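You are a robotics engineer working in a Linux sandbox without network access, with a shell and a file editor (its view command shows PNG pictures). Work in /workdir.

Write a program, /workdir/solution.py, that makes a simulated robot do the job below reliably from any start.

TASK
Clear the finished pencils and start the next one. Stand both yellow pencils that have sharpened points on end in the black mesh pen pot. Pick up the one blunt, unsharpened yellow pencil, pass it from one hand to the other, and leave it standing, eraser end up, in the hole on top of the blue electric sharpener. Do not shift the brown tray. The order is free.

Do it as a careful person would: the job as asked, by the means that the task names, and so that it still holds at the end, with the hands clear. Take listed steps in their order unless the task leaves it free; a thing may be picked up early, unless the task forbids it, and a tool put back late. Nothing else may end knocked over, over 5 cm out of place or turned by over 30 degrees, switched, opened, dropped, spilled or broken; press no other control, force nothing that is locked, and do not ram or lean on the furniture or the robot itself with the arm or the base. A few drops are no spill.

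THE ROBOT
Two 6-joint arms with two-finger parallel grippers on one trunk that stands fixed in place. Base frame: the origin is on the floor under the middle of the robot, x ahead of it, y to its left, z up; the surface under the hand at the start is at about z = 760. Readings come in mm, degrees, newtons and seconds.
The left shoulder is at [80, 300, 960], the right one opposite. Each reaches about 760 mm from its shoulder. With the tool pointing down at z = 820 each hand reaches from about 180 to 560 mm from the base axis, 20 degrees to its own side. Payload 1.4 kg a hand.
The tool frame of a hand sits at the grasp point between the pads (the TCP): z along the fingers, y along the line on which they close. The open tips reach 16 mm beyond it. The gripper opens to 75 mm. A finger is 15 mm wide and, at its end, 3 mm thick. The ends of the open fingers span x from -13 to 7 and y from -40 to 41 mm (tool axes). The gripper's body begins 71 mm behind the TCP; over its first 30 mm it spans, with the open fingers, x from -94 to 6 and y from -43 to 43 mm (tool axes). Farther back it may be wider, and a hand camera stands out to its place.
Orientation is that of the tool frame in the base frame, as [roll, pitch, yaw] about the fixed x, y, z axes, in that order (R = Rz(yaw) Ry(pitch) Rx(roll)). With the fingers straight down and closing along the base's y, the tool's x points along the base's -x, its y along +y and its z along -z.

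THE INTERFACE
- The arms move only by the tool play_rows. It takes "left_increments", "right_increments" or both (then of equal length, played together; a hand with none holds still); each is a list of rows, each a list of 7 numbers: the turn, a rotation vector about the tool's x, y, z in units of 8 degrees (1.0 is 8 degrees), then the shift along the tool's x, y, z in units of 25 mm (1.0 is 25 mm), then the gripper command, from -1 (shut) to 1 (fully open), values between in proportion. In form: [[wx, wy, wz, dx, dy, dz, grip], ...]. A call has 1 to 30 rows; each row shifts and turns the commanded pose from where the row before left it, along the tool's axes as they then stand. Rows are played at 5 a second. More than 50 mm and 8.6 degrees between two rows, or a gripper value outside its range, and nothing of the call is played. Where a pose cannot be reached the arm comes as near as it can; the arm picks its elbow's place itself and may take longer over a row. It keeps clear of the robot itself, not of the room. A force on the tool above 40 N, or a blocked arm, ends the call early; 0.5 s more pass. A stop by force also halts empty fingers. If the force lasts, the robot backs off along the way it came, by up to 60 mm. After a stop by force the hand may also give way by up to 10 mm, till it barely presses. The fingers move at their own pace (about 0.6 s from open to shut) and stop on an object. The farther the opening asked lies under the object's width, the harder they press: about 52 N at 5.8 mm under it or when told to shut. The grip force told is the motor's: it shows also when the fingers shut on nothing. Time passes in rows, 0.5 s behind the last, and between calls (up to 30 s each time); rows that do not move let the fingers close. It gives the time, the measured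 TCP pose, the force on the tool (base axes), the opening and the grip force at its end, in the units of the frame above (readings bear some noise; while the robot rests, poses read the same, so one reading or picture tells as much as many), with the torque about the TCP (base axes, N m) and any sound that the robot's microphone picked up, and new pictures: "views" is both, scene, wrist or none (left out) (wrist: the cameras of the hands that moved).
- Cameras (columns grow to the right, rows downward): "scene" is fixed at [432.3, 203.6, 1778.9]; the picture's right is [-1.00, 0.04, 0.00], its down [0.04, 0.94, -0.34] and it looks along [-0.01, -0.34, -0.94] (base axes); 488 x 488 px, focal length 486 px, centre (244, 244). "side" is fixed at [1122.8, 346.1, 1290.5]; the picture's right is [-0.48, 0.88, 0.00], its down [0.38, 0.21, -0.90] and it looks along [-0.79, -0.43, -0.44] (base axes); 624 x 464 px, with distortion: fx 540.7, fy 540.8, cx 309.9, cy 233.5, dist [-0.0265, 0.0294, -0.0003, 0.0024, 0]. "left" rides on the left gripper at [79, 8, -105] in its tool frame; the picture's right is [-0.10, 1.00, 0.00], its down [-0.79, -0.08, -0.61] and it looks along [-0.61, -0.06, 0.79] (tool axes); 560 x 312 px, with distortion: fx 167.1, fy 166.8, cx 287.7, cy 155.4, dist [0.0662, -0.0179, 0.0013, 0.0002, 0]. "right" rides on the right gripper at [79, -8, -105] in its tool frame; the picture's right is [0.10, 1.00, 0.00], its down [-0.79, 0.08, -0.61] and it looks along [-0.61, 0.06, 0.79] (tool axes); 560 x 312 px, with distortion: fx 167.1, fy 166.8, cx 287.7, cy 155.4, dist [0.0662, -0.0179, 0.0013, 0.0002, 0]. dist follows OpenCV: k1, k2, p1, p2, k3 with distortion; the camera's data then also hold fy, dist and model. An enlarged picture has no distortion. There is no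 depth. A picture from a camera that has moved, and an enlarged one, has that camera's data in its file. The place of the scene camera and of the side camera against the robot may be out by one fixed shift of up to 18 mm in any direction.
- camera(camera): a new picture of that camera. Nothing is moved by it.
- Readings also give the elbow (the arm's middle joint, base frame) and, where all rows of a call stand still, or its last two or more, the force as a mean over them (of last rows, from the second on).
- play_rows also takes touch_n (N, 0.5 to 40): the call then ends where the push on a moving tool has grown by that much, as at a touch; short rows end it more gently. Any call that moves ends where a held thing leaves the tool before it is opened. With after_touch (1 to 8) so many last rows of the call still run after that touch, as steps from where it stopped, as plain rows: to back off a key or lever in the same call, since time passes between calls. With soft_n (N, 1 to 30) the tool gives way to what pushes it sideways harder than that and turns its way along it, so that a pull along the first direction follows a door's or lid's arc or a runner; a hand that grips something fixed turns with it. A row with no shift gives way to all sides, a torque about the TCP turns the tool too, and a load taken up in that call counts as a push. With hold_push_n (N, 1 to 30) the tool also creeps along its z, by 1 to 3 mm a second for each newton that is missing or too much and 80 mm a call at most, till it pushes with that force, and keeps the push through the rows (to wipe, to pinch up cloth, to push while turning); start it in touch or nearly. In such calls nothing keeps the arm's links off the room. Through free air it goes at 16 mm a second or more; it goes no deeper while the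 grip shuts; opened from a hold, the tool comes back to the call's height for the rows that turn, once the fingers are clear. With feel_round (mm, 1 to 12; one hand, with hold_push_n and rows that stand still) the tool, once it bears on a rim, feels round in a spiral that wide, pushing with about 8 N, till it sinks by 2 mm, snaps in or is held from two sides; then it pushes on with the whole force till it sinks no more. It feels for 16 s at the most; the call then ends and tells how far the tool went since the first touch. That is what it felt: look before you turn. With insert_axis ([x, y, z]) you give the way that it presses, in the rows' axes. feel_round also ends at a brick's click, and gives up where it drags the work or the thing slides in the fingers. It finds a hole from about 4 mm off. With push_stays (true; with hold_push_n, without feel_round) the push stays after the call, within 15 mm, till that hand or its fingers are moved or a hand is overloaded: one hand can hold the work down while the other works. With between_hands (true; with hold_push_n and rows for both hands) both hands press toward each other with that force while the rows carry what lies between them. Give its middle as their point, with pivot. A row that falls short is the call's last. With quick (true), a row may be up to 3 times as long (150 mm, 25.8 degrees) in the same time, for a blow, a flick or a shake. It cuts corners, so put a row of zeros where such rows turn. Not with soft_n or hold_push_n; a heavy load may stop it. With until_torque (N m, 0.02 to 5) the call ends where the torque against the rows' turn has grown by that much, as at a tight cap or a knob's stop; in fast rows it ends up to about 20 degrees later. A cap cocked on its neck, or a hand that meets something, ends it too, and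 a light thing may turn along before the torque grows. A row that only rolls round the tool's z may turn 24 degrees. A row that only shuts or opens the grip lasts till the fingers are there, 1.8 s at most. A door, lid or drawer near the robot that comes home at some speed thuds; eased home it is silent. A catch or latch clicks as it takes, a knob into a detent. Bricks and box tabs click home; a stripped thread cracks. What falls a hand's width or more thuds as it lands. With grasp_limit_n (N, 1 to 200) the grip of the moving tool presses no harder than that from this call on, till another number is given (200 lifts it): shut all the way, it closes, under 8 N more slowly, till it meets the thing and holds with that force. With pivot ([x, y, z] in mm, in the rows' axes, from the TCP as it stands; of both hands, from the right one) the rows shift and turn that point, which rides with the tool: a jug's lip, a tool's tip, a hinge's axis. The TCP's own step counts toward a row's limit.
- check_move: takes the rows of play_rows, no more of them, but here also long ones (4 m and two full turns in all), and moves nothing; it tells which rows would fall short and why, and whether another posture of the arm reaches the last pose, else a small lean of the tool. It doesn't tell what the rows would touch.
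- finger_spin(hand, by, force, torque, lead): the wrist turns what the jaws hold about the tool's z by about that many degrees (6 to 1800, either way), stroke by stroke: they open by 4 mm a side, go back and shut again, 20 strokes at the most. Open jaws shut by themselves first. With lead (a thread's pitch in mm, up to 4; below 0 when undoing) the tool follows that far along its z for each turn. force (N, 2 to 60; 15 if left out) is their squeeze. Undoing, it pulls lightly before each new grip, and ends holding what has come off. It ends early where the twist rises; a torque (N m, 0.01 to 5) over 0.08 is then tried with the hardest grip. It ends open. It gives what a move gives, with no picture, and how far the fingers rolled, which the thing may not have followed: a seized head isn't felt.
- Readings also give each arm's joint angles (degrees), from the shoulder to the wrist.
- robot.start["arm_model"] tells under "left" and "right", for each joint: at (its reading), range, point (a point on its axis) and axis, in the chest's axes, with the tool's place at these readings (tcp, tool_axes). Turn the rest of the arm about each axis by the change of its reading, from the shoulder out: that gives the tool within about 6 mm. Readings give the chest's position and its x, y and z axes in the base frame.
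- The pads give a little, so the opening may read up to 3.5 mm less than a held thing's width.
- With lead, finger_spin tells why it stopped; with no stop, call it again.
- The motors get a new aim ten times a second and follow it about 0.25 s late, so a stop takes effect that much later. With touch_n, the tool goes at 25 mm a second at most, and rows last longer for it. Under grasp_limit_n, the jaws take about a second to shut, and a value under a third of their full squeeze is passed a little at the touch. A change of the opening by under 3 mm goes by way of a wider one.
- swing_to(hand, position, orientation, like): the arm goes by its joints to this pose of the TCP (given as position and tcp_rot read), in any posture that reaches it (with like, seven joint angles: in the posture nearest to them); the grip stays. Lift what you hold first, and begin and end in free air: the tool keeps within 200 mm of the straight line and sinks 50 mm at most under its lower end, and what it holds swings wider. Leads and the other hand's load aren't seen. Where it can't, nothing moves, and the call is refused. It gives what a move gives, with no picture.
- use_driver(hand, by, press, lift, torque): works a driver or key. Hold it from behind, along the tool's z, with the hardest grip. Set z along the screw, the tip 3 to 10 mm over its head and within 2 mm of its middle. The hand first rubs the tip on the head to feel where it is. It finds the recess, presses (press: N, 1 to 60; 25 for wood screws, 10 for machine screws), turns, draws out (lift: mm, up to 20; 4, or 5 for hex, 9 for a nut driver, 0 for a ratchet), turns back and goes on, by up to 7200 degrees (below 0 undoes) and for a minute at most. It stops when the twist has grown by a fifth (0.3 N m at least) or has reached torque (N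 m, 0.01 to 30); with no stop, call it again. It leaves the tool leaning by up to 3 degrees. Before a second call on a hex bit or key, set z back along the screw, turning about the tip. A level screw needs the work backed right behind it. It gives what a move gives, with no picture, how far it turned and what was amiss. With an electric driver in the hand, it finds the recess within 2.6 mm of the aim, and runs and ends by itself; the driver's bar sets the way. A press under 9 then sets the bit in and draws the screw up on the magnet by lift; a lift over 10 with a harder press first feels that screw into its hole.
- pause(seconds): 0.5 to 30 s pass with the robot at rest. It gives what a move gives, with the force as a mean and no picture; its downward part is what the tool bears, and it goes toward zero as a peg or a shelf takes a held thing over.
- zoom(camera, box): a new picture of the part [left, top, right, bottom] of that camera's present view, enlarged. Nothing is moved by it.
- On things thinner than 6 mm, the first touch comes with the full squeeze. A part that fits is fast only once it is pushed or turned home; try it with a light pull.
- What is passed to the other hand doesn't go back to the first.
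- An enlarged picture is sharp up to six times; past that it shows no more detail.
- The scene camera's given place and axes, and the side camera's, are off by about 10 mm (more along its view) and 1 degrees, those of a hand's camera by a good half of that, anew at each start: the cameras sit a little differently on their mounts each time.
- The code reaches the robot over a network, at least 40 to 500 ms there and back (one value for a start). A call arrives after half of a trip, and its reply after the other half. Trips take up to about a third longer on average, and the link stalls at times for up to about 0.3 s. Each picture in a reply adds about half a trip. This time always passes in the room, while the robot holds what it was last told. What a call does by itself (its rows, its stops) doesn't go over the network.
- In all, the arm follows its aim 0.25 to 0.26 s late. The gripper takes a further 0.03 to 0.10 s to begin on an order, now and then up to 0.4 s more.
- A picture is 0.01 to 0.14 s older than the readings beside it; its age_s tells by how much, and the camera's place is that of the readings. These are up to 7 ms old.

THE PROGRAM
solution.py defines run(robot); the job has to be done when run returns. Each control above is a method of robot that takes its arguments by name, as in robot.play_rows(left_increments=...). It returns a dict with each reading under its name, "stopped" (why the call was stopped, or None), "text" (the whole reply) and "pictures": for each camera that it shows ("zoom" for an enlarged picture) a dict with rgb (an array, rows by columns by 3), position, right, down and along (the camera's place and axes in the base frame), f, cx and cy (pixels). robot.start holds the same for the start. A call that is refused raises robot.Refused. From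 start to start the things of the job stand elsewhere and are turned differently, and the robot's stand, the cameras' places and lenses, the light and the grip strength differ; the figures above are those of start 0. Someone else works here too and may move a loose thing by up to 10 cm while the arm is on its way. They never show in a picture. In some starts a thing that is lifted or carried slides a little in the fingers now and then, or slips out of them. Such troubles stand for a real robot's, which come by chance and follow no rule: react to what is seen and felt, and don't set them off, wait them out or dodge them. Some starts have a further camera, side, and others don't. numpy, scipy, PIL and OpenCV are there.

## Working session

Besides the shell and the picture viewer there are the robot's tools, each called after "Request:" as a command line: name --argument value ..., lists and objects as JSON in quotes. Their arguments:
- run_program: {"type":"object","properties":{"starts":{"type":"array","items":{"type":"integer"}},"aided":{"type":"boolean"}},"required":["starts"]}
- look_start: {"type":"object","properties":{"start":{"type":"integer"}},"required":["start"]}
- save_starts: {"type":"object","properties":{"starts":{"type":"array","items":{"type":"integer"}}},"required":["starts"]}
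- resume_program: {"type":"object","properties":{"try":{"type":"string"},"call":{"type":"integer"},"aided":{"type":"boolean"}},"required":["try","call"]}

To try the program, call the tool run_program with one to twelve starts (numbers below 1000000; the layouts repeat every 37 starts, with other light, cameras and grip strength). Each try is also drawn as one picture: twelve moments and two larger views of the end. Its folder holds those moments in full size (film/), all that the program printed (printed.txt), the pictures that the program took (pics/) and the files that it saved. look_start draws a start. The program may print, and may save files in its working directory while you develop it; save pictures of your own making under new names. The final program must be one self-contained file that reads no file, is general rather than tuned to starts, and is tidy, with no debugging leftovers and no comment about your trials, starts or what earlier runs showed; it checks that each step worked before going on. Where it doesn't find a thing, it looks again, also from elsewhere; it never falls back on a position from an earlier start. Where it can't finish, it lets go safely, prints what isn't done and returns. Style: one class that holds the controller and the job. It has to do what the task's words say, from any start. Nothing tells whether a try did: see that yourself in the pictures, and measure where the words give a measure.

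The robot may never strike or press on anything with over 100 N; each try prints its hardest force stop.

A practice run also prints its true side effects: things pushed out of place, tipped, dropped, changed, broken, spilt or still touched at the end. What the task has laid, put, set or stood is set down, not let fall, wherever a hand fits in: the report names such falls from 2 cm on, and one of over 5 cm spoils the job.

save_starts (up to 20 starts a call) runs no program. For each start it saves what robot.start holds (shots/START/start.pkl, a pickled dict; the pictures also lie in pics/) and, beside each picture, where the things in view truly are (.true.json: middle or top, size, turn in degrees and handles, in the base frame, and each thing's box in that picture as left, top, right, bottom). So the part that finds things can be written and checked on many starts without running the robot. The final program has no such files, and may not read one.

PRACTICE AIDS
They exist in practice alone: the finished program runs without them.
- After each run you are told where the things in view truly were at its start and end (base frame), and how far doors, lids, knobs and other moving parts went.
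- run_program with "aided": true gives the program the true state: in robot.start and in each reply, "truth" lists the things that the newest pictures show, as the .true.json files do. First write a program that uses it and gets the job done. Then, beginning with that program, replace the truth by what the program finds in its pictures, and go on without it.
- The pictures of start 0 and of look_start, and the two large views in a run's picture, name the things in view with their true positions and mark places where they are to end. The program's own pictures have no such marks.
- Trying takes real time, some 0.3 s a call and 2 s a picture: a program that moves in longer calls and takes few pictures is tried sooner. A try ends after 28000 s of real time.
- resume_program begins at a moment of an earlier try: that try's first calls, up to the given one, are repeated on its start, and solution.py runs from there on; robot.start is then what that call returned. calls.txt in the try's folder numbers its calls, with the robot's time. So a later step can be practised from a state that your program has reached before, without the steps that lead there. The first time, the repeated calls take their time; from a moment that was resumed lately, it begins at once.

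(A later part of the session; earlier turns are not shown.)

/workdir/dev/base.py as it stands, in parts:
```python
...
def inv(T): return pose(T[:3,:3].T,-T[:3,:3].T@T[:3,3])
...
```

View /workdir/view/a.png

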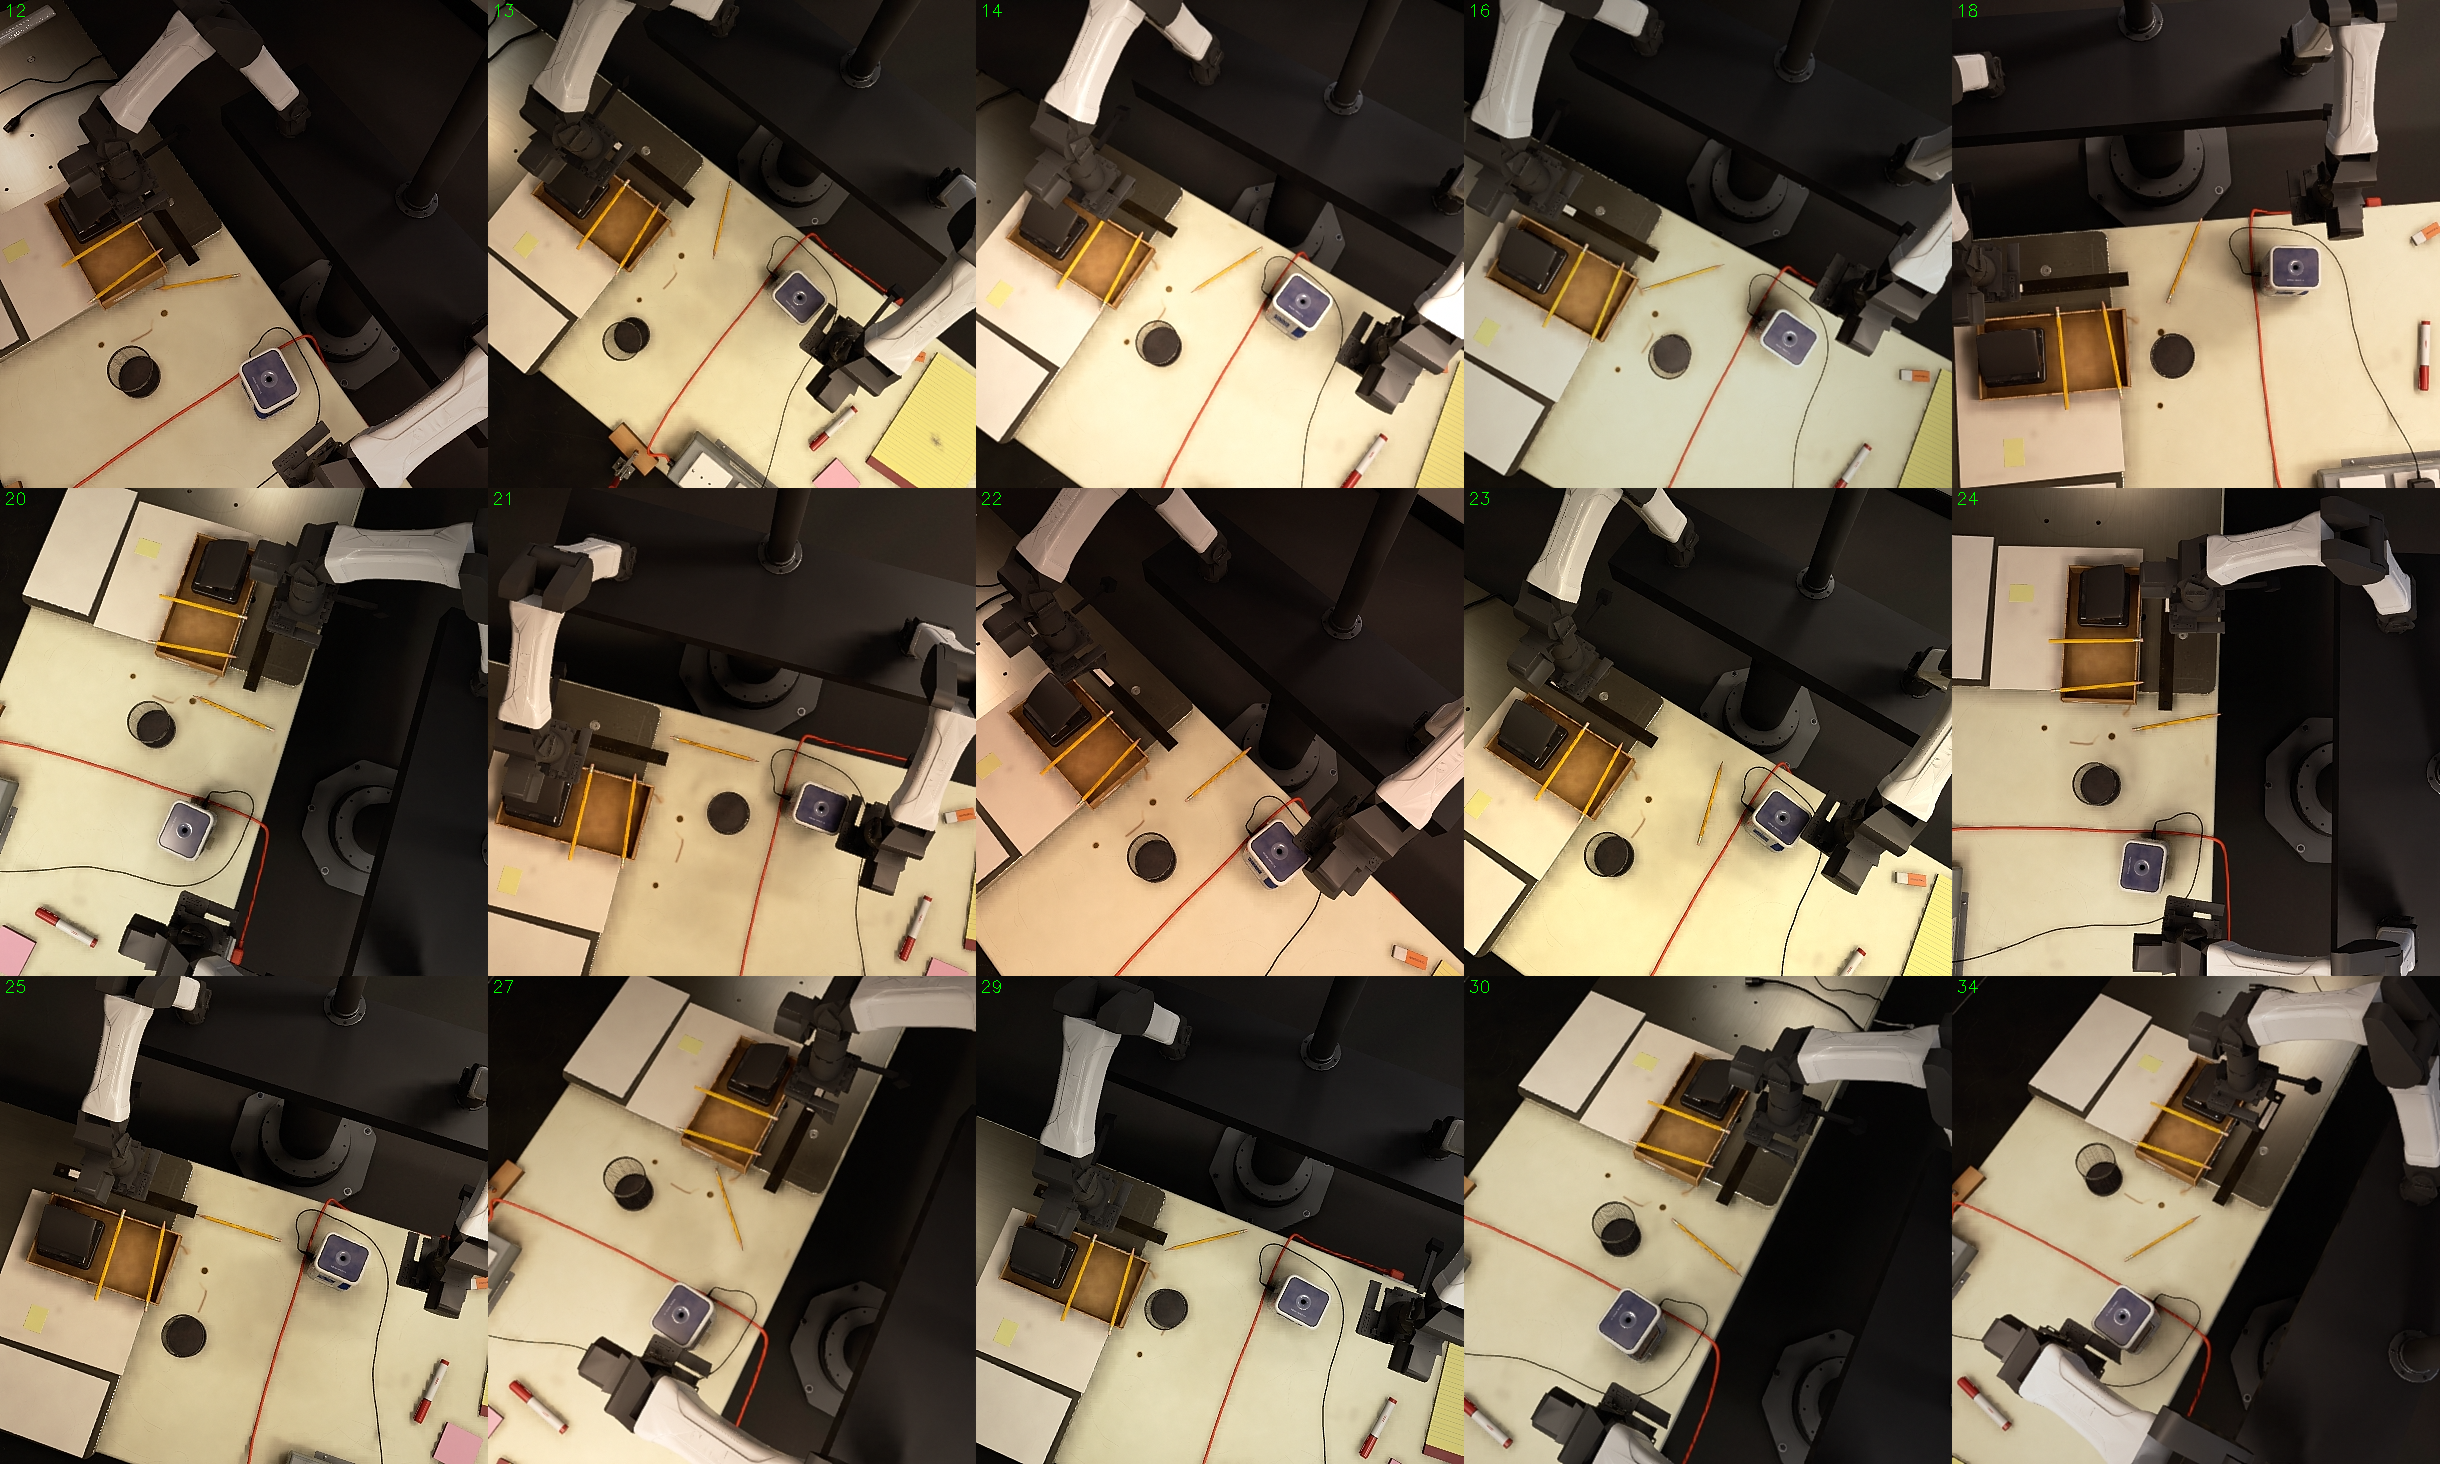

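```bash
cd /workdir; python3 - <<'E'
import pickle,numpy as np
np.set_printoptions(suppress=True,precision=2,linewidth=160)
o=[]
for s in range(40):
    d=pickle.load(open(f'shots/{s}/start.pkl','rb'))
    for h in('left','right'):
        m=d['arm_model'][h]; P=np.array(m['point']); A=np.array(m['axis']); R=np.array(m['tool_axes']).T
        # closest point of wrist-yaw and roll axes
        t=np.linalg.lstsq(np.stack([A[5],-A[6]],1),P[6]-P[5],rcond=None)[0]; W=P[5]+t[0]*A[5]
        from scipy.spatial.transform import Rotation as Rot
        Rt=Rot.from_euler('xyz',d[h+'_tcp_rot'],degrees=True).as_matrix()
        p=d['pictures'][h]
        o.append([P[0][0],abs(P[0][1]),np.hypot(*(P[1]-P[0])[:2]),P[1][2],np.linalg.norm(P[3]-P[1]),np.linalg.norm(P[4]-P[3]),np.linalg.norm(W-P[4]),*(Rt.T@(W-m['tcp'])),*d['chest position'],*np.abs(Rt.T@(p['position']-d[h+'_position'])),p['f'],p['rgb'].shape[0],d['pictures']['scene']['f'],d['pictures']['scene']['rgb'].shape[0]])
o=np.array(o); print(o.mean(0));print(o.min(0));print(o.max(0))
E
mkdir -p src; cat > src/01_geometry.py <<'E'
"""Stand the sharpened pencils in the pen pot and the blunt one in the sharpener.

The robot first calibrates both arms and its cameras from a tour of hand
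pictures, so that all that follows works in one true frame (mm, degrees).
"""
from types import SimpleNamespace

import cv2
import numpy as np
from scipy import ndimage
from scipy.optimize import least_squares
from scipy.spatial.transform import Rotation

# The robot. Joints: azimuth, shoulder, elbow, wrist pitch, wrist yaw, roll.
SIDE = {"left": 1, "right": -1}
OTHER = {"left": "right", "right": "left"}
UPPER_ARM, FOREARM, WRIST_LINK, SHOULDER_OUT = 264.0, 252.3, 74.0, 20.0
WRIST_IN_TOOL = np.array([-44.2, 0.0, -166.2])
JOINT_LOW = np.array([-100.0, -80.0, 10.0, -68.0, -80.0, -111.0])
JOINT_HIGH = np.array([100.0, 110.0, 152.0, 96.0, 80.0, 111.0])
BACKLASH = 0.16
FULL_OPENING = 75.0
FINGER_TIP = 16.0

X, Y, Z = np.eye(3)


# ---------------------------------------------------------------- geometry

def unit(v):
    v = np.asarray(v, float)
    return v / np.linalg.norm(v, axis=-1, keepdims=True)


def turn(axis, degrees):
    return cv2.Rodrigues(np.asarray(axis, float) * np.radians(degrees))[0]


def turn_vector(R):
    return Rotation.from_matrix(R).as_rotvec(degrees=True)


def pose(R, p):
    T = np.eye(4)
    T[:3, :3], T[:3, 3] = R, p
    return T


def small_pose(v):
    return pose(turn(v[:3], 1.0), v[3:6])


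def inverse(T):
    return pose(T[:3, :3].T, -T[:3, :3].T @ T[:3, 3])


def apply(T, points):
    return np.asarray(points) @ T[:3, :3].T + T[:3, 3]


def shifted(T, shift):
    return pose(T[:3, :3], T[:3, 3] + shift)


def heading(degrees):
    return np.array([np.cos(np.radians(degrees)), np.sin(np.radians(degrees)), 0.0])


def azimuth(v):
    return np.degrees(np.arctan2(v[1], v[0]))


def angle_between(a, b):
    return np.degrees(np.arccos(np.clip(unit(a) @ unit(b), -1, 1)))


def straight_path(A, B, step):
    """Poses from A (left out) to B, at most `step` mm and 5 degrees apart."""
    w, d = turn_vector(A[:3, :3].T @ B[:3, :3]), B[:3, 3] - A[:3, 3]
    n = int(max(np.linalg.norm(d) / step, np.linalg.norm(w) / 5)) + 1
    return [pose(A[:3, :3] @ turn(w, k / n), A[:3, 3] + d * k / n) for k in range(1, n + 1)]


# -------------------------------------------------------------- kinematics

def arm_base(hand):
    return np.array([60.0, 300.0 * SIDE[hand], 960.0])


def arm_chain(hand, q):
    """The tool's pose, and a point and the axis of every joint."""
    R = turn(Z, q[0])
    across = R[:, 1]
    shoulder = arm_base(hand) + SHOULDER_OUT * R[:, 0]
    points = [arm_base(hand), shoulder]
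    for angle, length in zip(q[1:4], (UPPER_ARM, FOREARM, WRIST_LINK)):
        R = R @ turn(Y, angle)
        points.append(points[-1] + length * R[:, 2])
    yaw_axis = R[:, 0]
    R = R @ turn(X, q[4]) @ turn(Z, q[5])
    tool = pose(R, points[-1] - R @ WRIST_IN_TOOL)
    return tool, np.array(points + points[-1:]), np.array([Z, across, across, across, yaw_axis, R[:, 2]])


def forward(hand, q):
    return arm_chain(hand, q)[0]


def joints_for(hand, T):
    """Elbow-up joint angles for a tool pose; a straight elbow where it is too far."""
    wrist = apply(T, WRIST_IN_TOOL) - arm_base(hand)
    M = turn(Z, -azimuth(wrist)) @ T[:3, :3]
    pitch = np.arctan2(M[0, 2], M[2, 2])
    pitch += 2 * np.pi * (pitch < -0.5)
    out = np.hypot(wrist[0], wrist[1]) - SHOULDER_OUT - WRIST_LINK * np.sin(pitch)
    up = wrist[2] - WRIST_LINK * np.cos(pitch)
    bend = np.arccos(np.clip((out**2 + up**2 - UPPER_ARM**2 - FOREARM**2) / (2 * UPPER_ARM * FOREARM), -1, 1))
    lean = np.arctan2(out, up) - np.arctan2(FOREARM * np.sin(bend), UPPER_ARM + FOREARM * np.cos(bend))
    return np.r_[azimuth(wrist), np.degrees([lean, bend, pitch - lean - bend,
                                             np.arcsin(np.clip(-M[1, 2], -1, 1)), np.arctan2(M[1, 0], M[1, 1])])]


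def joint_room(q):
    """Degrees left to the nearest joint limit; below zero out of range."""
    return min((q - JOINT_LOW).min(), (JOINT_HIGH - q).min())


def gravity_torques(points, axes):
    """Rough holding torques (N m), which bend the joints."""
    centres = np.array([(points[1] + points[2]) / 2, (points[2] + points[3]) / 2, points[4], points[4] + 60 * axes[5]])
    weights = np.array([1.2, 0.9, 0.4, 1.1]) * 9.81e-3
    torques = np.zeros(6)
    for j in range(1, 5):
        lever = weights[j - 1:] @ (centres[j - 1:] - points[j])
        torques[j] = lever[0] * axes[j, 1] - lever[1] * axes[j, 0]
    return torques


def aimed_tool(hand, position, tilt, roll=0.0, sideways=0.0):
    """A tool pose whose fingers lean `tilt` from straight down, away from the shoulder."""
    R = turn(Z, azimuth(position - arm_base(hand))) @ turn(Y, 180 - tilt) @ turn(X, sideways) @ turn(Z, roll)
    return pose(R, position)


E
cat > src/02_calibration.py <<'E'
# ------------------------------------------------------------- calibration
# An arm's errors: 6 joint offsets, 6 for the camera's mount, 6 sags, 1 backlash.

ERROR_GUESS = np.r_[np.zeros(18), BACKLASH]
ERROR_SPREAD = np.r_[1.0, 1.5, 1.5, 3.0, 3.0, 3.0, [0.5] * 3, [5.0] * 3, 1e-3, 0.06, 0.25, 0.4, 0.8, 1e-3, 0.06]
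HAND_VIEW_SPREAD = np.r_[[0.1] * 3, [0.7] * 3]
FIXED_VIEW_SPREAD = np.r_[[1.0] * 3, [18.0] * 3]


def joint_errors(errors, torques, play):
    offsets = errors[:6] + errors[12:18] * torques
    offsets[0] += errors[18] * play
    return offsets


def arm_correction(hand, q, errors, play):
    """The motion that takes a read pose of the hand to the true one."""
    read, points, axes = arm_chain(hand, q)
    return forward(hand, q + joint_errors(errors, gravity_torques(points, axes), play)) @ inverse(read)


def camera_jacobian(view, T):
    """How a hand camera turns (degrees) and shifts with each of its arm's errors."""
    _, points, axes = arm_chain(view.camera, view.q)
    joints = np.hstack([axes, np.radians(np.cross(axes, T[:3, 3] - points))]).T
    return np.hstack([joints, np.kron(np.eye(2), T[:3, :3]), joints * gravity_torques(points, axes),
                      joints[:, :1] * view.play])


def find_features(view):
    """Rays (camera frame, z = 1) and descriptors of a picture's features."""
    grey = (255 * (cv2.cvtColor(view.rgb, cv2.COLOR_RGB2GRAY) / 255.0) ** 0.7).astype(np.uint8)
    mask = np.full(grey.shape, 255, np.uint8)
    if view.camera in SIDE:
        gripper = apply(view.tool, [[0, -8, 24], [0, 8, 24], [10, 62, -66], [0, 62, -105], [0, -62, -105], [10, -62, -66]])
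        cv2.fillPoly(mask, [pixels(view, gripper).astype(np.int32)], 0)
    keys, codes = cv2.SIFT_create(1500, contrastThreshold=0.012).detectAndCompute(grey, mask)
    if len(keys) < 8:
        return np.zeros((0, 2)), np.zeros((0, 128), np.float32)
    return camera_rays(view, np.array([k.pt for k in keys]) - 0.25)[:, :2], np.sqrt(codes / codes.sum(1, keepdims=True))


def link_features(features, poses, tolerance):
    """Tracks of (view, feature) that look alike and whose rays meet within `tolerance` (rad)."""
    rays = [unit(np.c_[f, np.ones(len(f))]) @ T[:3, :3].T for (f, _), T in zip(features, poses)]
    links = []
    for i in range(len(features)):
        for j in range(i):
            if min(len(rays[i]), len(rays[j])) < 8:
                continue
            distance = np.sqrt(np.maximum(2 - 2 * features[i][1] @ features[j][1].T, 0))
            a, b = np.arange(len(distance)), distance.argmin(1)
            nearest = np.partition(distance, 1, axis=1)
            plane = unit(np.cross(poses[i][:3, 3] - poses[j][:3, 3] + 1e-6, rays[i]))
            good = ((nearest[:, 0] < (0.75 if tolerance > 0.03 else 0.85) * nearest[:, 1]) & (distance.argmin(0)[b] == a)
                    & (np.abs((plane * rays[j][b]).sum(1)) < tolerance))
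            a, b = a[good], b[good]
            if tolerance > 0.03:
                if len(a) < 12:
                    continue
                agree = cv2.findEssentialMat(features[i][0][a], features[j][0][b], np.eye(3), cv2.RANSAC, 0.99, 0.005)[1]
                if agree is None or agree.sum() < 10:
                    continue
                a, b = a[agree[:, 0] > 0], b[agree[:, 0] > 0]
            links += [(distance[m, n], (i, m), (j, n)) for m, n in zip(a, b)]
    track_of = {}
    for _, a, b in sorted(links):
        first, second = track_of.setdefault(a, dict([a])), track_of.setdefault(b, dict([b]))
        if not first.keys() & second.keys():
            first.update(second)
            track_of.update({item: first for item in second.items()})
    return [t for t in {id(t): t for t in track_of.values()}.values() if len(t) >= 3]


def meeting_points(origins, directions, owner, count):
    """For each group of rays, the point nearest to them all."""
    across = np.eye(3) - directions[:, :, None] * directions[:, None, :]
    A, b = np.tile(1e-9 * np.eye(3), (count, 1, 1)), np.zeros((count, 3, 1))
    np.add.at(A, owner, across)
    np.add.at(b, owner, across @ origins[:, :, None])
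    return np.linalg.solve(A, b)[:, :, 0]


def reduced_system(poses, points, seen_by, owner, seen, scale):
    """Normal equations of the reprojection error in the poses alone, and the step of the points."""
    R, offset = poses[seen_by, :3, :3], points[owner] - poses[seen_by, :3, 3]
    local = np.einsum("nji,nj->ni", R, offset)
    depth = np.maximum(local[:, 2:], 30)
    miss = local[:, :2] / depth - seen
    weight = (local[:, 2] > 30) / (scale**2 + (miss**2).sum(1))
    by_point = np.dstack([np.tile(np.eye(2), (len(R), 1, 1)), -local[:, :2] / depth]) / depth[:, :, None] @ R.transpose(0, 2, 1)
    by_pose = np.dstack([np.radians(np.cross(by_point, offset[:, None, :])), -by_point])
    pose_t, point_t = (weight[:, None, None] * J.transpose(0, 2, 1) for J in (by_pose, by_point))
    n, m = len(poses), len(points)
    U, V, W = np.zeros((n, n, 6, 6)), np.tile(1e-4 * np.eye(3), (m, 1, 1)), np.zeros((m, n, 6, 3))
    pose_slope, point_slope = np.zeros((n, 6, 1)), np.zeros((m, 3, 1))
    np.add.at(U, (seen_by, seen_by), pose_t @ by_pose)
    np.add.at(V, owner, point_t @ by_point)
    np.add.at(pose_slope, seen_by, pose_t @ miss[:, :, None])
    np.add.at(point_slope, owner, point_t @ miss[:, :, None])
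    W[owner, seen_by] = pose_t @ by_point
    W, V = W.reshape(m, 6 * n, 3), np.linalg.inv(V)
    WV = W @ V
    S = U.transpose(0, 2, 1, 3).reshape(6 * n, 6 * n) - np.tensordot(WV, W, ([0, 2], [0, 2]))
    slope = pose_slope.ravel() - (WV @ point_slope).sum(0)[:, 0]
    return S, slope, lambda step: -(V @ point_slope)[:, :, 0] - step @ WV, np.hypot(*miss.T)


def calibrate(views):
    """Bundle adjustment of both arms' errors and of the fixed cameras' places.

    Returns the errors of each arm, a small correction for each view, and how
    many features of each view agree with the result.
    """
    features = [find_features(v) for v in views]
    n, k = len(views), len(ERROR_GUESS)
    guess = np.r_[ERROR_GUESS, ERROR_GUESS, np.zeros(6 * n)]
    spread = np.concatenate([ERROR_SPREAD] * 2 + [HAND_VIEW_SPREAD if v.camera in SIDE else FIXED_VIEW_SPREAD for v in views])
    part = {"left": slice(0, k), "right": slice(k, 2 * k)}
    state = guess.copy()

    def current_poses():
        poses, J = [], np.hstack([np.zeros((6 * n, 2 * k)), np.eye(6 * n)])
        for i, (view, slack) in enumerate(zip(views, state[2 * k:].reshape(n, 6))):
            T = view.given
            if view.camera in SIDE:
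                errors = state[part[view.camera]]
                T = arm_correction(view.camera, view.q, errors, view.play) @ T @ small_pose(errors[6:12])
                J[6 * i:6 * i + 6, part[view.camera]] = camera_jacobian(view, T)
            poses.append(pose(turn(slack[:3], 1.0) @ T[:3, :3], T[:3, 3] + slack[3:]))
        return np.array(poses), J

    agreeing = np.zeros(n)
    for tolerance, scales in ((0.15, (0.03, 0.01, 0.004)), (0.012, (0.004, 0.003))):
        tracks = link_features(features, current_poses()[0], tolerance)
        if not tracks:
            break
        owner, seen_by = np.array([(t, i) for t, track in enumerate(tracks) for i in track]).T
        seen = np.array([features[i][0][f] for track in tracks for i, f in track.items()])
        for scale in scales:
            poses = current_poses()[0]
            rays = np.einsum("nij,nj->ni", poses[seen_by, :3, :3], unit(np.c_[seen, np.ones(len(seen))]))
            points = meeting_points(poses[seen_by, :3, 3], rays, owner, len(tracks))
            for _ in range(6):
                poses, J = current_poses()
                S, slope, point_step, miss = reduced_system(poses, points, seen_by, owner, seen, scale)
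                step = -np.linalg.solve(J.T @ S @ J + np.diag(spread**-2), J.T @ slope + (state - guess) / spread**2)
                state += step
                points += point_step(J @ step)
        agreeing = np.bincount(seen_by, miss < 0.006, n)
    return {hand: state[part[hand]] for hand in SIDE}, current_poses()[0], agreeing


E
cat > src/03_pictures.py <<'E'
# ---------------------------------------------------------------- pictures

def make_view(camera, picture):
    """A picture with its lens and the camera's pose as the robot gives it."""
    axes = Rotation.from_matrix(np.column_stack([picture["right"], picture["down"], picture["along"]]))
    given = pose(axes.as_matrix(), picture["position"])
    K = np.array([[picture["f"], 0, picture["cx"] - 0.5], [0, picture.get("fy", picture["f"]), picture["cy"] - 0.5], [0, 0, 1]])
    return SimpleNamespace(camera=camera, rgb=np.ascontiguousarray(picture["rgb"]), K=K, given=given, T=given,
                           dist=np.array(picture.get("dist", np.zeros(5)), float))


def pixels(view, points):
    """Where points of the room lie in a picture; far outside it if they are behind the camera."""
    local = apply(inverse(view.T), points)
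    flat = local[..., :2] / np.maximum(local[..., 2:], 1e-3)
    r2 = np.minimum((flat**2).sum(-1, keepdims=True), 4.0)
    k1, k2, p1, p2, _ = view.dist
    flat = np.clip(flat, -50, 50)
    flat = flat * (1 + k1 * r2 + k2 * r2**2 + 2 * (flat @ [p2, p1])[..., None]) + r2 * [p2, p1]
    return flat * view.K[[0, 1], [0, 1]] + view.K[:2, 2]


def camera_rays(view, uv):
    uv = np.asarray(uv, float)
    flat = cv2.undistortPointsIter(uv.reshape(-1, 1, 2), view.K, view.dist, None, None, (cv2.TERM_CRITERIA_COUNT, 20, 0))
    return np.c_[flat[:, 0], np.ones(len(flat))].reshape(*uv.shape[:-1], 3)


def rays(view, uv):
    return unit(camera_rays(view, uv)) @ view.T[:3, :3].T


def on_level(view, uv, height):
    """Where the rays through pixels meet a level plane."""
    d = rays(view, uv)
    return view.T[:3, 3] + d * (height - view.T[2, 3]) / np.minimum(d[..., 2:], -1e-3)


def inside(view, uv, margin=0):
    return ((uv >= margin) & (uv <= np.array(view.rgb.shape[1::-1]) - 1 - margin)).all(-1)


def sample(image, uv):
    """An image's values at a grid of fractional pixels."""
    uv = np.asarray(uv, np.float32)
    return cv2.remap(image, uv[..., 0], uv[..., 1], cv2.INTER_LINEAR, borderMode=cv2.BORDER_REPLICATE)


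E
cat > tools/tcal.py <<'E'
import sys,pickle,time
for f in ('01_geometry','02_calibration','03_pictures'): exec(open(f'src/{f}.py').read())
np.set_printoptions(suppress=True,linewidth=170,precision=2)
def meas(r,h): return pose(Rotation.from_euler('xyz',r[h+'_tcp_rot'],degrees=True).as_matrix(),r[h+'_position'])
log=pickle.load(open(f'runs/{sys.argv[1]}/log.pkl','rb'))
views=[];prev={}
for (t0,c0,r0),(t1,c1,r1) in zip(log,log[1:]):
    if t0=='pose':
        h=list(r1['pictures'])[0]; v=make_view(h,r1['pictures'][h]); v.tool=meas(r0,h); v.q=joints_for(h,v.tool); v.play=-np.sign(v.q[0]-prev.get(h,v.q[0])); prev[h]=v.q[0]; views.append(v)
fixed=[make_view('scene',log[-1][2]['pictures']['scene']),make_view('side',log[0][2]['pictures']['side'])]
tests=[('right',aimed_tool('right',np.array([420,-50,776.]),0,60)),('right',aimed_tool('right',np.array([600,-250,820.]),30)),('right',aimed_tool('right',np.array([750,-50,920.]),80)),('left',aimed_tool('left',np.array([473,191,1070.]),60))]
truth=np.array([[423,141,920],[639,-292,822],[728,-79,760.]])
for sel in (range(64),[i for i in range(64) if i%32<12],[i for i in range(64) if 12<=i%32<24],[i for i in range(64) if i%32>=20]):
    t=time.time(); vs=[views[i] for i in sel]+fixed
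    E,P,ag=calibrate(vs); print(len(vs),'time',round(time.time()-t,1),'agree',np.median(ag),ag.min(),ag[-2:])
    for h in SIDE: print(h,E[h])
    print(np.concatenate([(arm_correction(h,joints_for(h,T),E[h],0)@T)[:3,3]-T[:3,3] for h,T in tests]))
    fixed[0].T=P[-2]; print('scene',pixels(fixed[0],truth).ravel(),P[-2][:3,3]-fixed[0].given[:3,3])
E
export OMP_NUM_THREADS=1 OPENBLAS_NUM_THREADS=1; python3 tools/tcal.py 004_start0 & python3 tools/tcal.py 004_start37 >/tmp/b; wait; cat /tmp/b
```

```text
[  60.    300.     20.      0.    264.    252.24   73.99  -44.01   -0.   -166.31   -0.01    0.01  960.01   79.14    7.79  104.57  167.1   312.    521.1
  488.  ]
[  60.    300.     20.      0.    263.95  252.16   73.91  -44.2    -0.21 -166.4    -0.2    -0.1   959.7    75.51    6.63  100.41  167.1   312.    444.2
  488.  ]
[  60.    300.     20.      0.    264.04  252.34   74.09  -43.84    0.19 -166.19    0.2     0.3   960.2    80.48    9.05  105.14  167.1   312.    670.4
  488.  ]
66 time 48.7 agree 120.5 21.0 [67. 21.]
left [-0.44  0.51  0.36 -2.89 -0.84  2.83 -0.25  0.22  0.11  0.03 -0.47  3.31  0.    0.04  0.1   0.11  0.84  0.    0.13]
right [ 0.08  0.64 -0.37 -1.26  1.18 -0.43 -0.17 -0.72 -0.46 -4.95  2.04 -8.83  0.    0.03  0.11  0.21  1.12  0.    0.17]
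[  2.51  -2.03  -8.67   0.9   -2.93  -8.65   0.58  -2.7  -12.14   6.28  -0.31  -3.53]
scene [262.25 390.33 146.42 184.71 107.07 291.74] [ 24.24 -20.8  -31.9 ]
26 time 8.9 agree 92.0 9.0 [27.  9.]
left [-0.6   0.66  0.12 -2.71 -0.99  2.73 -0.23  0.15  0.16 -0.27 -0.38  3.23  0.    0.04  0.1   0.06  0.89  0.    0.13]
right [-0.1   0.38  0.31 -1.64  1.06 -0.43 -0.16 -0.72 -0.49 -4.75  2.03 -7.99  0.    0.03  0.07  0.32  1.06  0.    0.14]
[  2.6   -3.16  -8.83   0.3   -4.35  -8.66   0.66  -4.75 -11.95   6.7   -1.32  -3.24]
scene [259.42 388.67 145.99 184.44 106.54 290.82] [ 13.38 -12.48 -31.72]
26 time 8.6 agree 69.0 3.0 [35.  3.]
left [-0.37  0.42 -0.36 -2.48 -0.79  2.69 -0.19  0.13  0.18  0.3   0.29  2.11  0.    0.02  0.14  0.01  0.55  0.    0.14]
right [ 0.11  0.44 -0.74 -0.85  1.23 -0.42 -0.13 -0.74 -0.49 -4.65  3.09 -9.1   0.    0.04  0.1   0.16  0.99  0.    0.16]
[ 3.37 -1.38 -6.28  1.92 -2.63 -5.94  1.13 -2.17 -8.94  6.5  -0.08 -0.06]
scene [262.5  390.42 146.67 186.11 107.31 292.7 ] [ 28.47 -16.6  -28.4 ]
26 time 8.2 agree 67.5 9.0 [41.  9.]
left [-0.4   0.43  0.09 -2.71 -0.85  2.87 -0.18  0.18  0.19  0.49  0.58  2.98  0.    0.03  0.12  0.05  0.65  0.    0.14]
right [ 0.16  0.67 -0.4  -0.96  1.21 -0.53 -0.13 -0.74 -0.45 -4.61  2.05 -8.66  0.    0.02  0.03  0.29  1.09  0.    0.17]
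[ 3.16 -1.13 -6.77  1.94 -2.27 -6.07  1.03 -1.66 -8.55  6.3   0.01 -1.9 ]
scene [261.45 389.99 147.38 185.01 107.67 291.36] [ 22.21 -17.36 -28.88]
66 time 44.1 agree 110.0 15.0 [21. 15.]
left [-0.78  0.81 -0.44 -2.62 -0.83  2.79  0.8  -0.11 -0.12 -3.06 -3.58  1.59  0.    0.03  0.17  0.02  0.77  0.    0.13]
right [-0.24  0.54  0.34 -1.56  1.17 -0.21  0.19 -0.06 -0.01  1.65  2.15 -1.12  0.    0.03  0.03  0.3   1.16  0.    0.17]
[  3.26  -4.28  -9.54   0.55  -5.81  -9.3    1.55  -6.5  -12.5    6.71  -3.22  -3.13]
scene [261.84 367.26 145.4  164.82 110.24 270.57] [ 21.54   8.36 -16.45]
26 time 9.1 agree 84.0 4.0 [5. 4.]
left [-0.81  0.58  0.48 -2.96 -0.86  2.53  0.77 -0.16  0.02 -2.9  -2.98  0.95  0.    0.05  0.05  0.17  0.44  0.    0.16]
right [-0.16  0.51  0.08 -1.6   1.14 -0.07  0.16  0.   -0.1   1.86  1.81 -0.21  0.    0.03  0.07  0.32  1.03  0.    0.15]
[  3.55  -3.26  -9.13   0.83  -4.86  -8.89   1.19  -5.38 -12.27   6.13  -3.34  -3.15]
scene [255.45 365.52 140.02 165.65 106.43 270.77] [ 4.68  5.53 -6.24]
26 time 8.7 agree 68.0 11.0 [16. 11.]
left [-0.58  1.34 -1.01 -2.48 -0.75  2.74  0.78 -0.27 -0.06 -2.65 -4.18  1.18  0.    0.01  0.15  0.08  0.88  0.    0.15]
right [-0.33  0.64 -0.44 -1.36  1.28 -0.25  0.25 -0.02 -0.04  1.76  2.51 -1.36  0.    0.03  0.14  0.06  1.1   0.    0.18]
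[  4.61  -4.65  -8.87   1.76  -6.88  -8.65   2.61  -7.68 -11.41   8.89  -2.46  -1.7 ]
scene [260.21 368.87 146.44 165.48 110.94 270.67] [ 11.49   3.32 -13.76]
26 time 8.1 agree 74.0 10.0 [10. 11.]
left [-0.88  1.34 -0.86 -2.46 -0.84  2.78  0.79 -0.17 -0.06 -2.33 -3.25  1.02  0.    0.01  0.1   0.14  0.4   0.    0.13]
right [-0.42  0.39 -0.01 -1.23  1.2  -0.2   0.22  0.01 -0.05  1.39  2.8  -1.72  0.    0.04  0.05  0.22  1.04  0.    0.17]
[  4.54  -5.24  -8.1    1.27  -7.55  -7.84   2.75  -8.61 -10.98   8.54  -4.46  -0.94]
scene [259.3  367.36 145.83 165.7  110.71 270.43] [10.33  7.18 -9.13]
```

```bash
cd /workdir; python3 - <<'E'
import re
s=open('src/02_calibration.py').read()
a=s.index('def find_features'); b=s.index('def link_features')
s=s[:a]+'''def find_features(view):
    """Rays (camera frame, z = 1) and descriptors of features, in the picture and in its map of the desk."""
    grey = (255 * (cv2.cvtColor(view.rgb, cv2.COLOR_RGB2GRAY) / 255.0) ** 0.7).astype(np.uint8)
    mask = np.full(grey.shape, 255, np.uint8)
    if view.camera in SIDE:
        outline = [[0, -50, 22], [0, 50, 22], [10, 95, -58], [0, 62, -105], [0, -62, -105], [10, -95, -58]]
        cv2.fillPoly(mask, [pixels(view, apply(view.tool, outline)).astype(np.int32)], 0)
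    desk = desk_grid(2.0, DESK_GUESS + 20)
    on_desk = pixels(view, desk)
    steep = rays(view, np.zeros(2))[2] < 2
    steep = unit(desk - view.T[:3, 3])[..., 2] < -0.45
    desk_mask = sample(mask, on_desk) * (inside(view, on_desk, 6) & steep)
    found, codes = [np.zeros((0, 2))], [np.zeros((0, 128), np.float32)]
    for image, allowed, back in ((grey, mask, None), (sample(grey, on_desk), desk_mask, on_desk)):
        keys, code = cv2.SIFT_create(900, contrastThreshold=0.012).detectAndCompute(image, allowed)
        if keys:
            uv = np.array([k.pt for k in keys]) - 0.25
            if back is not None:
                uv = sample(back.astype(np.float32), uv[None])[0]
            found.append(camera_rays(view, uv)[:, :2])
            codes.append(np.sqrt(code / code.sum(1, keepdims=True)))
    return np.vstack(found), np.vstack(codes)


'''.replace("    steep = rays(view, np.zeros(2))[2] < 2\n","")+s[b:]
s=s.replace('''            plane = unit(''','''            plane = unit(''')
open('src/02_calibration.py','w').write(s)
s=open('src/03_pictures.py').read()
s+='''def desk_grid(cell, height):
    """Points of a level plane over the work area, laid out as a picture seen from above."""
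    x, y = np.meshgrid(*(np.arange(low, high, cell) for low, high in WORK_AREA), indexing="ij")
    return np.dstack([x, y, np.full(x.shape, float(height))])


'''
open('src/03_pictures.py','w').write(s)
s=open('src/01_geometry.py').read()
s=s.replace("FINGER_TIP = 16.0\n","FINGER_TIP = 16.0\nWORK_AREA = ((200.0, 960.0), (-560.0, 560.0))\nDESK_GUESS = 760.0\n").replace("252.3, 74.0","252.24, 74.0").replace("[-44.2, 0.0, -166.2]","[-44.0, 0.0, -166.3]")
open('src/01_geometry.py','w').write(s)
s=open('tools/tcal.py').read().replace("(range(64),[i","([i").replace("    for h in SIDE: print(h,E[h])\n","")
open('tools/tcal.py','w').write(s)
E
export OMP_NUM_THREADS=1 OPENBLAS_NUM_THREADS=1; python3 tools/tcal.py 004_start0 & python3 tools/tcal.py 004_start37 >/tmp/b; wait; cat /tmp/b
```

```text
26 time 19.0 agree 90.0 24.0 [58. 24.]
[  2.28  -1.95  -9.9    0.65  -2.73  -9.85  -0.02  -2.59 -13.25   6.33   0.2   -4.26]
scene [262.58 390.12 146.88 183.75 106.93 290.92] [ 26.62 -18.45 -35.84]
26 time 19.6 agree 86.5 32.0 [86. 41.]
[ 3.22 -1.17 -6.25  1.63 -2.33 -6.02  0.69 -1.79 -9.4   6.52  0.4  -1.11]
scene [262.63 390.41 147.05 185.31 107.6  292.13] [ 24.98 -17.65 -31.57]
26 time 19.8 agree 88.5 18.0 [89. 39.]
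[ 3.02 -1.5  -7.2   1.8  -2.55 -6.87  1.01 -2.05 -9.63  6.65 -0.32 -1.76]
scene [262.79 390.67 146.94 185.15 107.5  292.05] [ 26.75 -20.72 -30.69]
26 time 15.4 agree 88.0 20.0 [44. 22.]
[  2.83  -3.13  -9.99   0.53  -4.23  -9.77   0.66  -4.5  -13.22   5.37  -2.36  -3.89]
scene [262.16 366.15 145.16 163.84 110.04 269.62] [ 26.25   6.87 -14.87]
26 time 19.0 agree 75.5 13.0 [60. 15.]
[  4.17  -4.24  -9.36   1.37  -6.14  -9.01   1.84  -6.78 -11.7    7.02  -1.6   -2.54]
scene [263.42 366.07 146.74 165.23 112.37 270.56] [ 20.95   7.72 -10.77]
26 time 18.0 agree 83.5 14.0 [63. 15.]
[  4.67  -4.04  -8.16   1.91  -6.26  -7.73   2.54  -6.88 -10.57   7.97  -3.01  -1.45]
scene [263.07 366.91 146.68 165.55 112.14 270.65] [24.84  0.59 -6.19]
```

```bash
cd /workdir; cat > /tmp/a.py <<'E'
import pickle
for f in ('01_geometry',): exec(open(f'src/{f}.py').read())
np.set_printoptions(suppress=True,linewidth=170,precision=2)
def meas(r,h): return pose(Rotation.from_euler('xyz',r[h+'_tcp_rot'],degrees=True).as_matrix(),r[h+'_position'])
for run in('004_start0','004_start37'):
  log=pickle.load(open(f'runs/{run}/log.pkl','rb'))
  D={'left':[],'right':[]};prev={}
  for (t0,c0,r0),(t1,c1,r1) in zip(log,log[1:]):
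    if t0=='pose':
        h=list(r1['pictures'])[0]; q=joints_for(h,meas(r0,h)); qc=joints_for(h,c0[h]); _,p,a=arm_chain(h,q)
        D[h].append((q-qc,np.sign(qc-prev.get(h,qc)),gravity_torques(p,a),meas(r0,h)[:3,3]-c0[h][:3,3],qc)); prev[h]=qc
  for h in D:
    e,d,t,x,qc=map(np.array,zip(*D[h])); print(run,h,'mean',e.mean(0),'std',e.std(0),'xyz',x.mean(0),x.std(0))
    for j in range(6):
        A=np.c_[np.ones(len(e)),d[:,j],t[:,j]-t[:,j].mean()]; c=np.linalg.lstsq(A,e[:,j],rcond=1e-3)[0]; print('   ',j,c,(e[:,j]-A@c).std().round(2))
i=np.argsort(qc[:,2]); print(np.c_[qc[i][:,1:4],e[i][:,1:4],d[i][:,1:4],x[i]][::2])
E
python3 /tmp/a.py
```

```text
004_start0 left mean [ 0.09 -0.03  0.01  0.06  0.06 -0.05] std [0.22 0.62 0.59 0.44 0.36 0.38] xyz [0.42 0.34 0.12] [1.93 1.68 2.41]
    0 [ 0.07 -0.2   0.  ] 0.09
    1 [ 0.07 -0.6  -0.01] 0.19
    2 [-0.04 -0.5  -0.18] 0.3
    3 [ 0.07 -0.3   0.1 ] 0.31
    4 [ 0.08 -0.25  0.63] 0.15
    5 [-0.01 -0.34  0.  ] 0.18
004_start0 right mean [ 0.01  0.07  0.06  0.01 -0.11  0.04] std [0.22 0.59 0.51 0.42 0.37 0.36] xyz [ 0.03  0.26 -0.82] [1.83 1.62 2.83]
    0 [ 0.01 -0.19  0.  ] 0.11
    1 [ 0.05 -0.52 -0.04] 0.22
    2 [ 0.05 -0.39 -0.3 ] 0.27
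    3 [ 0.03 -0.35  0.24] 0.2
    4 [-0.1  -0.26  0.64] 0.16
    5 [ 0.05 -0.34  0.  ] 0.14
004_start37 left mean [ 0.02 -0.08  0.07  0.05  0.03 -0.02] std [0.21 0.66 0.62 0.39 0.33 0.35] xyz [-0.05  0.14  0.26] [2.03 1.52 2.74]
    0 [ 0.01 -0.18  0.  ] 0.11
    1 [ 0.02 -0.58 -0.03] 0.26
    2 [ 0.02 -0.49  0.23] 0.42
    3 [ 0.06 -0.23  0.1 ] 0.31
    4 [ 0.05 -0.22  0.44] 0.2
    5 [ 0.01 -0.33  0.  ] 0.14
004_start37 right mean [ 0.01  0.01  0.17 -0.04 -0.04 -0.  ] std [0.21 0.64 0.67 0.52 0.42 0.39] xyz [-0.11  0.17 -1.01] [2.03 1.41 3.  ]
    0 [ 0.01 -0.17  0.  ] 0.14
    1 [-0.01 -0.54 -0.06] 0.24
    2 [ 0.15 -0.54 -0.02] 0.4
    3 [-0.03 -0.4   0.19] 0.32
    4 [-0.03 -0.3   0.66] 0.2
    5 [ 0.01 -0.34  0.  ] 0.19
[[ 44.26  24.68  61.79  -0.66   0.35  -0.33   1.    -1.     1.    -0.23  -0.87   4.86]
 [ 26.27  53.45  57.86  -0.88   1.01   0.11   1.    -1.    -1.    -5.12   0.37   0.45]
 [ 22.29  56.91  81.96  -0.58   0.54  -0.21   1.    -1.     1.    -1.83  -0.66  -0.13]
 [ 11.88  63.56  78.41  -0.51   0.82  -0.62   1.    -1.     1.    -2.03   1.39  -0.44]
 [  8.77  67.95  78.25  -0.16   0.05   0.08   1.    -1.    -1.    -1.48   1.09   0.3 ]
 [ 11.54  70.24  60.86  -0.63   0.97  -0.62   1.    -1.     1.     0.    -2.1   -1.32]
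 [ -1.61  75.36  80.26   0.58   0.7   -0.67  -1.    -1.     1.     0.99   1.77  -6.42]
 [  8.86  76.22  68.11  -0.41   0.55  -0.26   1.    -1.     1.    -1.78   0.64  -0.96]
 [ 13.8   77.77  30.09  -0.42  -0.07   0.32   1.     1.    -1.    -1.08   0.13   3.27]
 [  7.27  79.34  63.43   0.76  -0.46   0.21  -1.     1.    -1.     2.62  -0.71  -2.4 ]
 [  4.01  80.64  62.62  -0.4    0.45  -0.22   1.    -1.     1.     0.13  -2.32  -0.44]
 [  0.86  83.08  60.98   0.81   0.1   -0.26  -1.    -1.     1.     2.56  -1.13  -5.71]
 [  5.05  92.    27.93   0.68  -0.77   0.93  -1.     1.    -1.     0.22   3.51  -2.42]
 [ -4.66 100.75  25.     0.33   0.04   0.1   -1.     1.    -1.    -1.12   3.39  -2.98]
 [-16.91 106.02  47.91  -0.53   0.79  -0.2    1.    -1.     1.    -2.87   1.36  -2.28]
 [-21.64 108.83  47.34   0.59  -0.52  -0.21  -1.     1.     1.     2.79   1.91   0.99]]
```

```bash
cd /workdir; cat > /tmp/a.py <<'E'
for f in ('01_geometry','02_calibration'): exec(open(f'src/{f}.py').read())
np.set_printoptions(suppress=True,linewidth=170,precision=2)
rng=np.random.default_rng(0)
Mt=pose(np.array([[0.1,1,0],[-.79,.08,-.61],[-.61,.06,.79]]).T,[79,-8,-105])
def jac(T,q,play):
    J=camera_jacobian(SimpleNamespace(camera='right',q=q,play=play),T); p=T[:3,3]-[500,-100,800]
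    G=np.zeros((6,7)); G[:3,:3]=np.eye(3); G[3:,:3]=np.radians(np.cross(np.eye(3),p)).T; G[3:,3:6]=np.eye(3); G[3:,6]=p/100
    return np.hstack([J,G])
C=[]
while len(C)<2500:
    a=[rng.integers(28,66)*10,rng.integers(-36,6)*10,rng.integers(98,110)*10,rng.integers(0,13)*5,rng.integers(-9,10)*10,rng.integers(-8,9)*5]
    T=aimed_tool('right',np.array(a[:3],float),*a[3:]); q=joints_for('right',T)
    if joint_room(q)<6: continue
    c=T@Mt
    if apply(T,[[0,0,16],[79,0,-105],[-94,90,-60],[-94,-90,-60],[0,90,-60],[0,-90,-60]])[:,2].min()<960: continue
    d=apply(inverse(c),[[560,-200,800],[480,100,850],[650,0,760]]); u=d[:,:2]/d[:,2:]
    if ((d[:,2]>0)&(abs(u[:,0])<1.45)&(u[:,1]>-.85)&((u[:,1]<-0.1)|((abs(u[:,0])>.8)&(u[:,1]<.7)))).sum()<2: continue
    J=jac(c,q,0)/HAND_VIEW_SPREAD[:,None]; C.append((a,J.T@J,q))
tests=[aimed_tool('right',np.array([420,-50,776.]),0,60),aimed_tool('right',np.array([600,-250,820.]),30),aimed_tool('right',np.array([750,-50,920.]),80),aimed_tool('right',np.array([473,-191,1070.]),60)]
Q=[]
for T in tests:
    J=jac(T,joints_for('right',T),0); J[:,6:12]=0; Q.append(J*np.array([3,3,3,1,1,1])[:,None])
Q=np.vstack(Q); Q=Q.T@Q
P=np.diag(np.r_[ERROR_SPREAD,[30]*7]**-2); I=np.array([c[1] for c in C])
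sel=list(range(12)); cost=lambda H: np.trace(np.linalg.solve(H,np.broadcast_to(Q,H.shape)),axis1=-2,axis2=-1)
print(np.sqrt(cost(P+I[sel].sum(0))/4))
for it in range(36):
    k=it%12; H=P+I[sel].sum(0)-I[sel[k]]; c=cost(H+I)
    for j in sel[:k]+sel[k+1:]:
        c[np.abs(np.array([x[2] for x in C])-C[j][2]).sum(1)<55]=1e9
    sel[k]=int(c.argmin())
print(np.sqrt(cost(P+I[sel].sum(0))/4))
for i in sorted(sel,key=lambda i:C[i][2][5]): print(tuple(int(x) for x in C[i][0]),C[i][2].round())
E
python3 /tmp/a.py
```

```text
2.1047685862184036
1.7125113377325
(310, -220, 990, 15, -70, -40) [  0.  -5.  96.  89. -42. -93.]
(290, -350, 1020, 60, -70, -20) [-23. -60. 135.  48. -29. -76.]
(560, 20, 1020, 60, -80, 25) [ 45.  38.  59.  26.  36. -72.]
(650, -110, 990, 60, -50, -30) [ 12.  39.  59.  25. -35. -54.]
(610, -330, 990, 40, -60, 25) [  9.  43.  44.  58.  32. -49.]
(290, -330, 1070, 60, -50, -5) [  3. -54. 120.  53.   4. -45.]
(340, -70, 990, 10, -40, 30) [ 55.  26.  64.  90.  31. -21.]
(460, 10, 1090, 40, 40, -30) [ 24.  43.  19.  86. -38.  27.]
(290, -130, 990, 60, 50, 25) [ 51. -40. 135.  29.  37.  59.]
(350, -260, 1000, 10, 90, -25) [-14.   5.  90.  87. -27.  65.]
(570, -270, 1050, 60, 90, -40) [-15.  28.  72.  32. -55.  74.]
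(560, 40, 1000, 45, 80, 35) [41. 43. 42. 54. 40. 86.]
```

```bash
cd /workdir; sed -i 's/if joint_room(q)<6: continue/if joint_room(q)<7 or q[1]<-28 or q[2]<28: continue/' /tmp/a.py; python3 /tmp/a.py
```

```text
2.034925880886285
1.7294515645629989
(310, -220, 990, 15, -70, -40) [  0.  -5.  96.  89. -42. -93.]
(420, -250, 1050, 60, -90, -10) [ 12. -27. 122.  25.  -7. -88.]
(470, -80, 980, 15, -90, 20) [ 41.  36.  50.  84.  23. -76.]
(560, 20, 1020, 60, -80, 25) [ 45.  38.  59.  26.  36. -72.]
(650, -110, 990, 60, -50, -30) [ 12.  39.  59.  25. -35. -54.]
(290, -300, 1090, 35, -20, -15) [-10. -25.  89.  84. -20. -28.]
(410, 40, 990, 30, 20, -40) [ 30.  45.  36.  81. -46.   2.]
(420, -280, 980, 40, -10, 40) [23.  8. 93. 55. 50. 14.]
(550, -310, 990, 25, 40, -30) [-14.  46.  34.  84. -35.  26.]
(290, -60, 990, 60, 50, 30) [ 61. -25. 129.  22.  42.  60.]
(570, -270, 1050, 60, 90, -40) [-15.  28.  72.  32. -55.  74.]
(560, 40, 1000, 45, 80, 35) [41. 43. 42. 54. 40. 86.]
```

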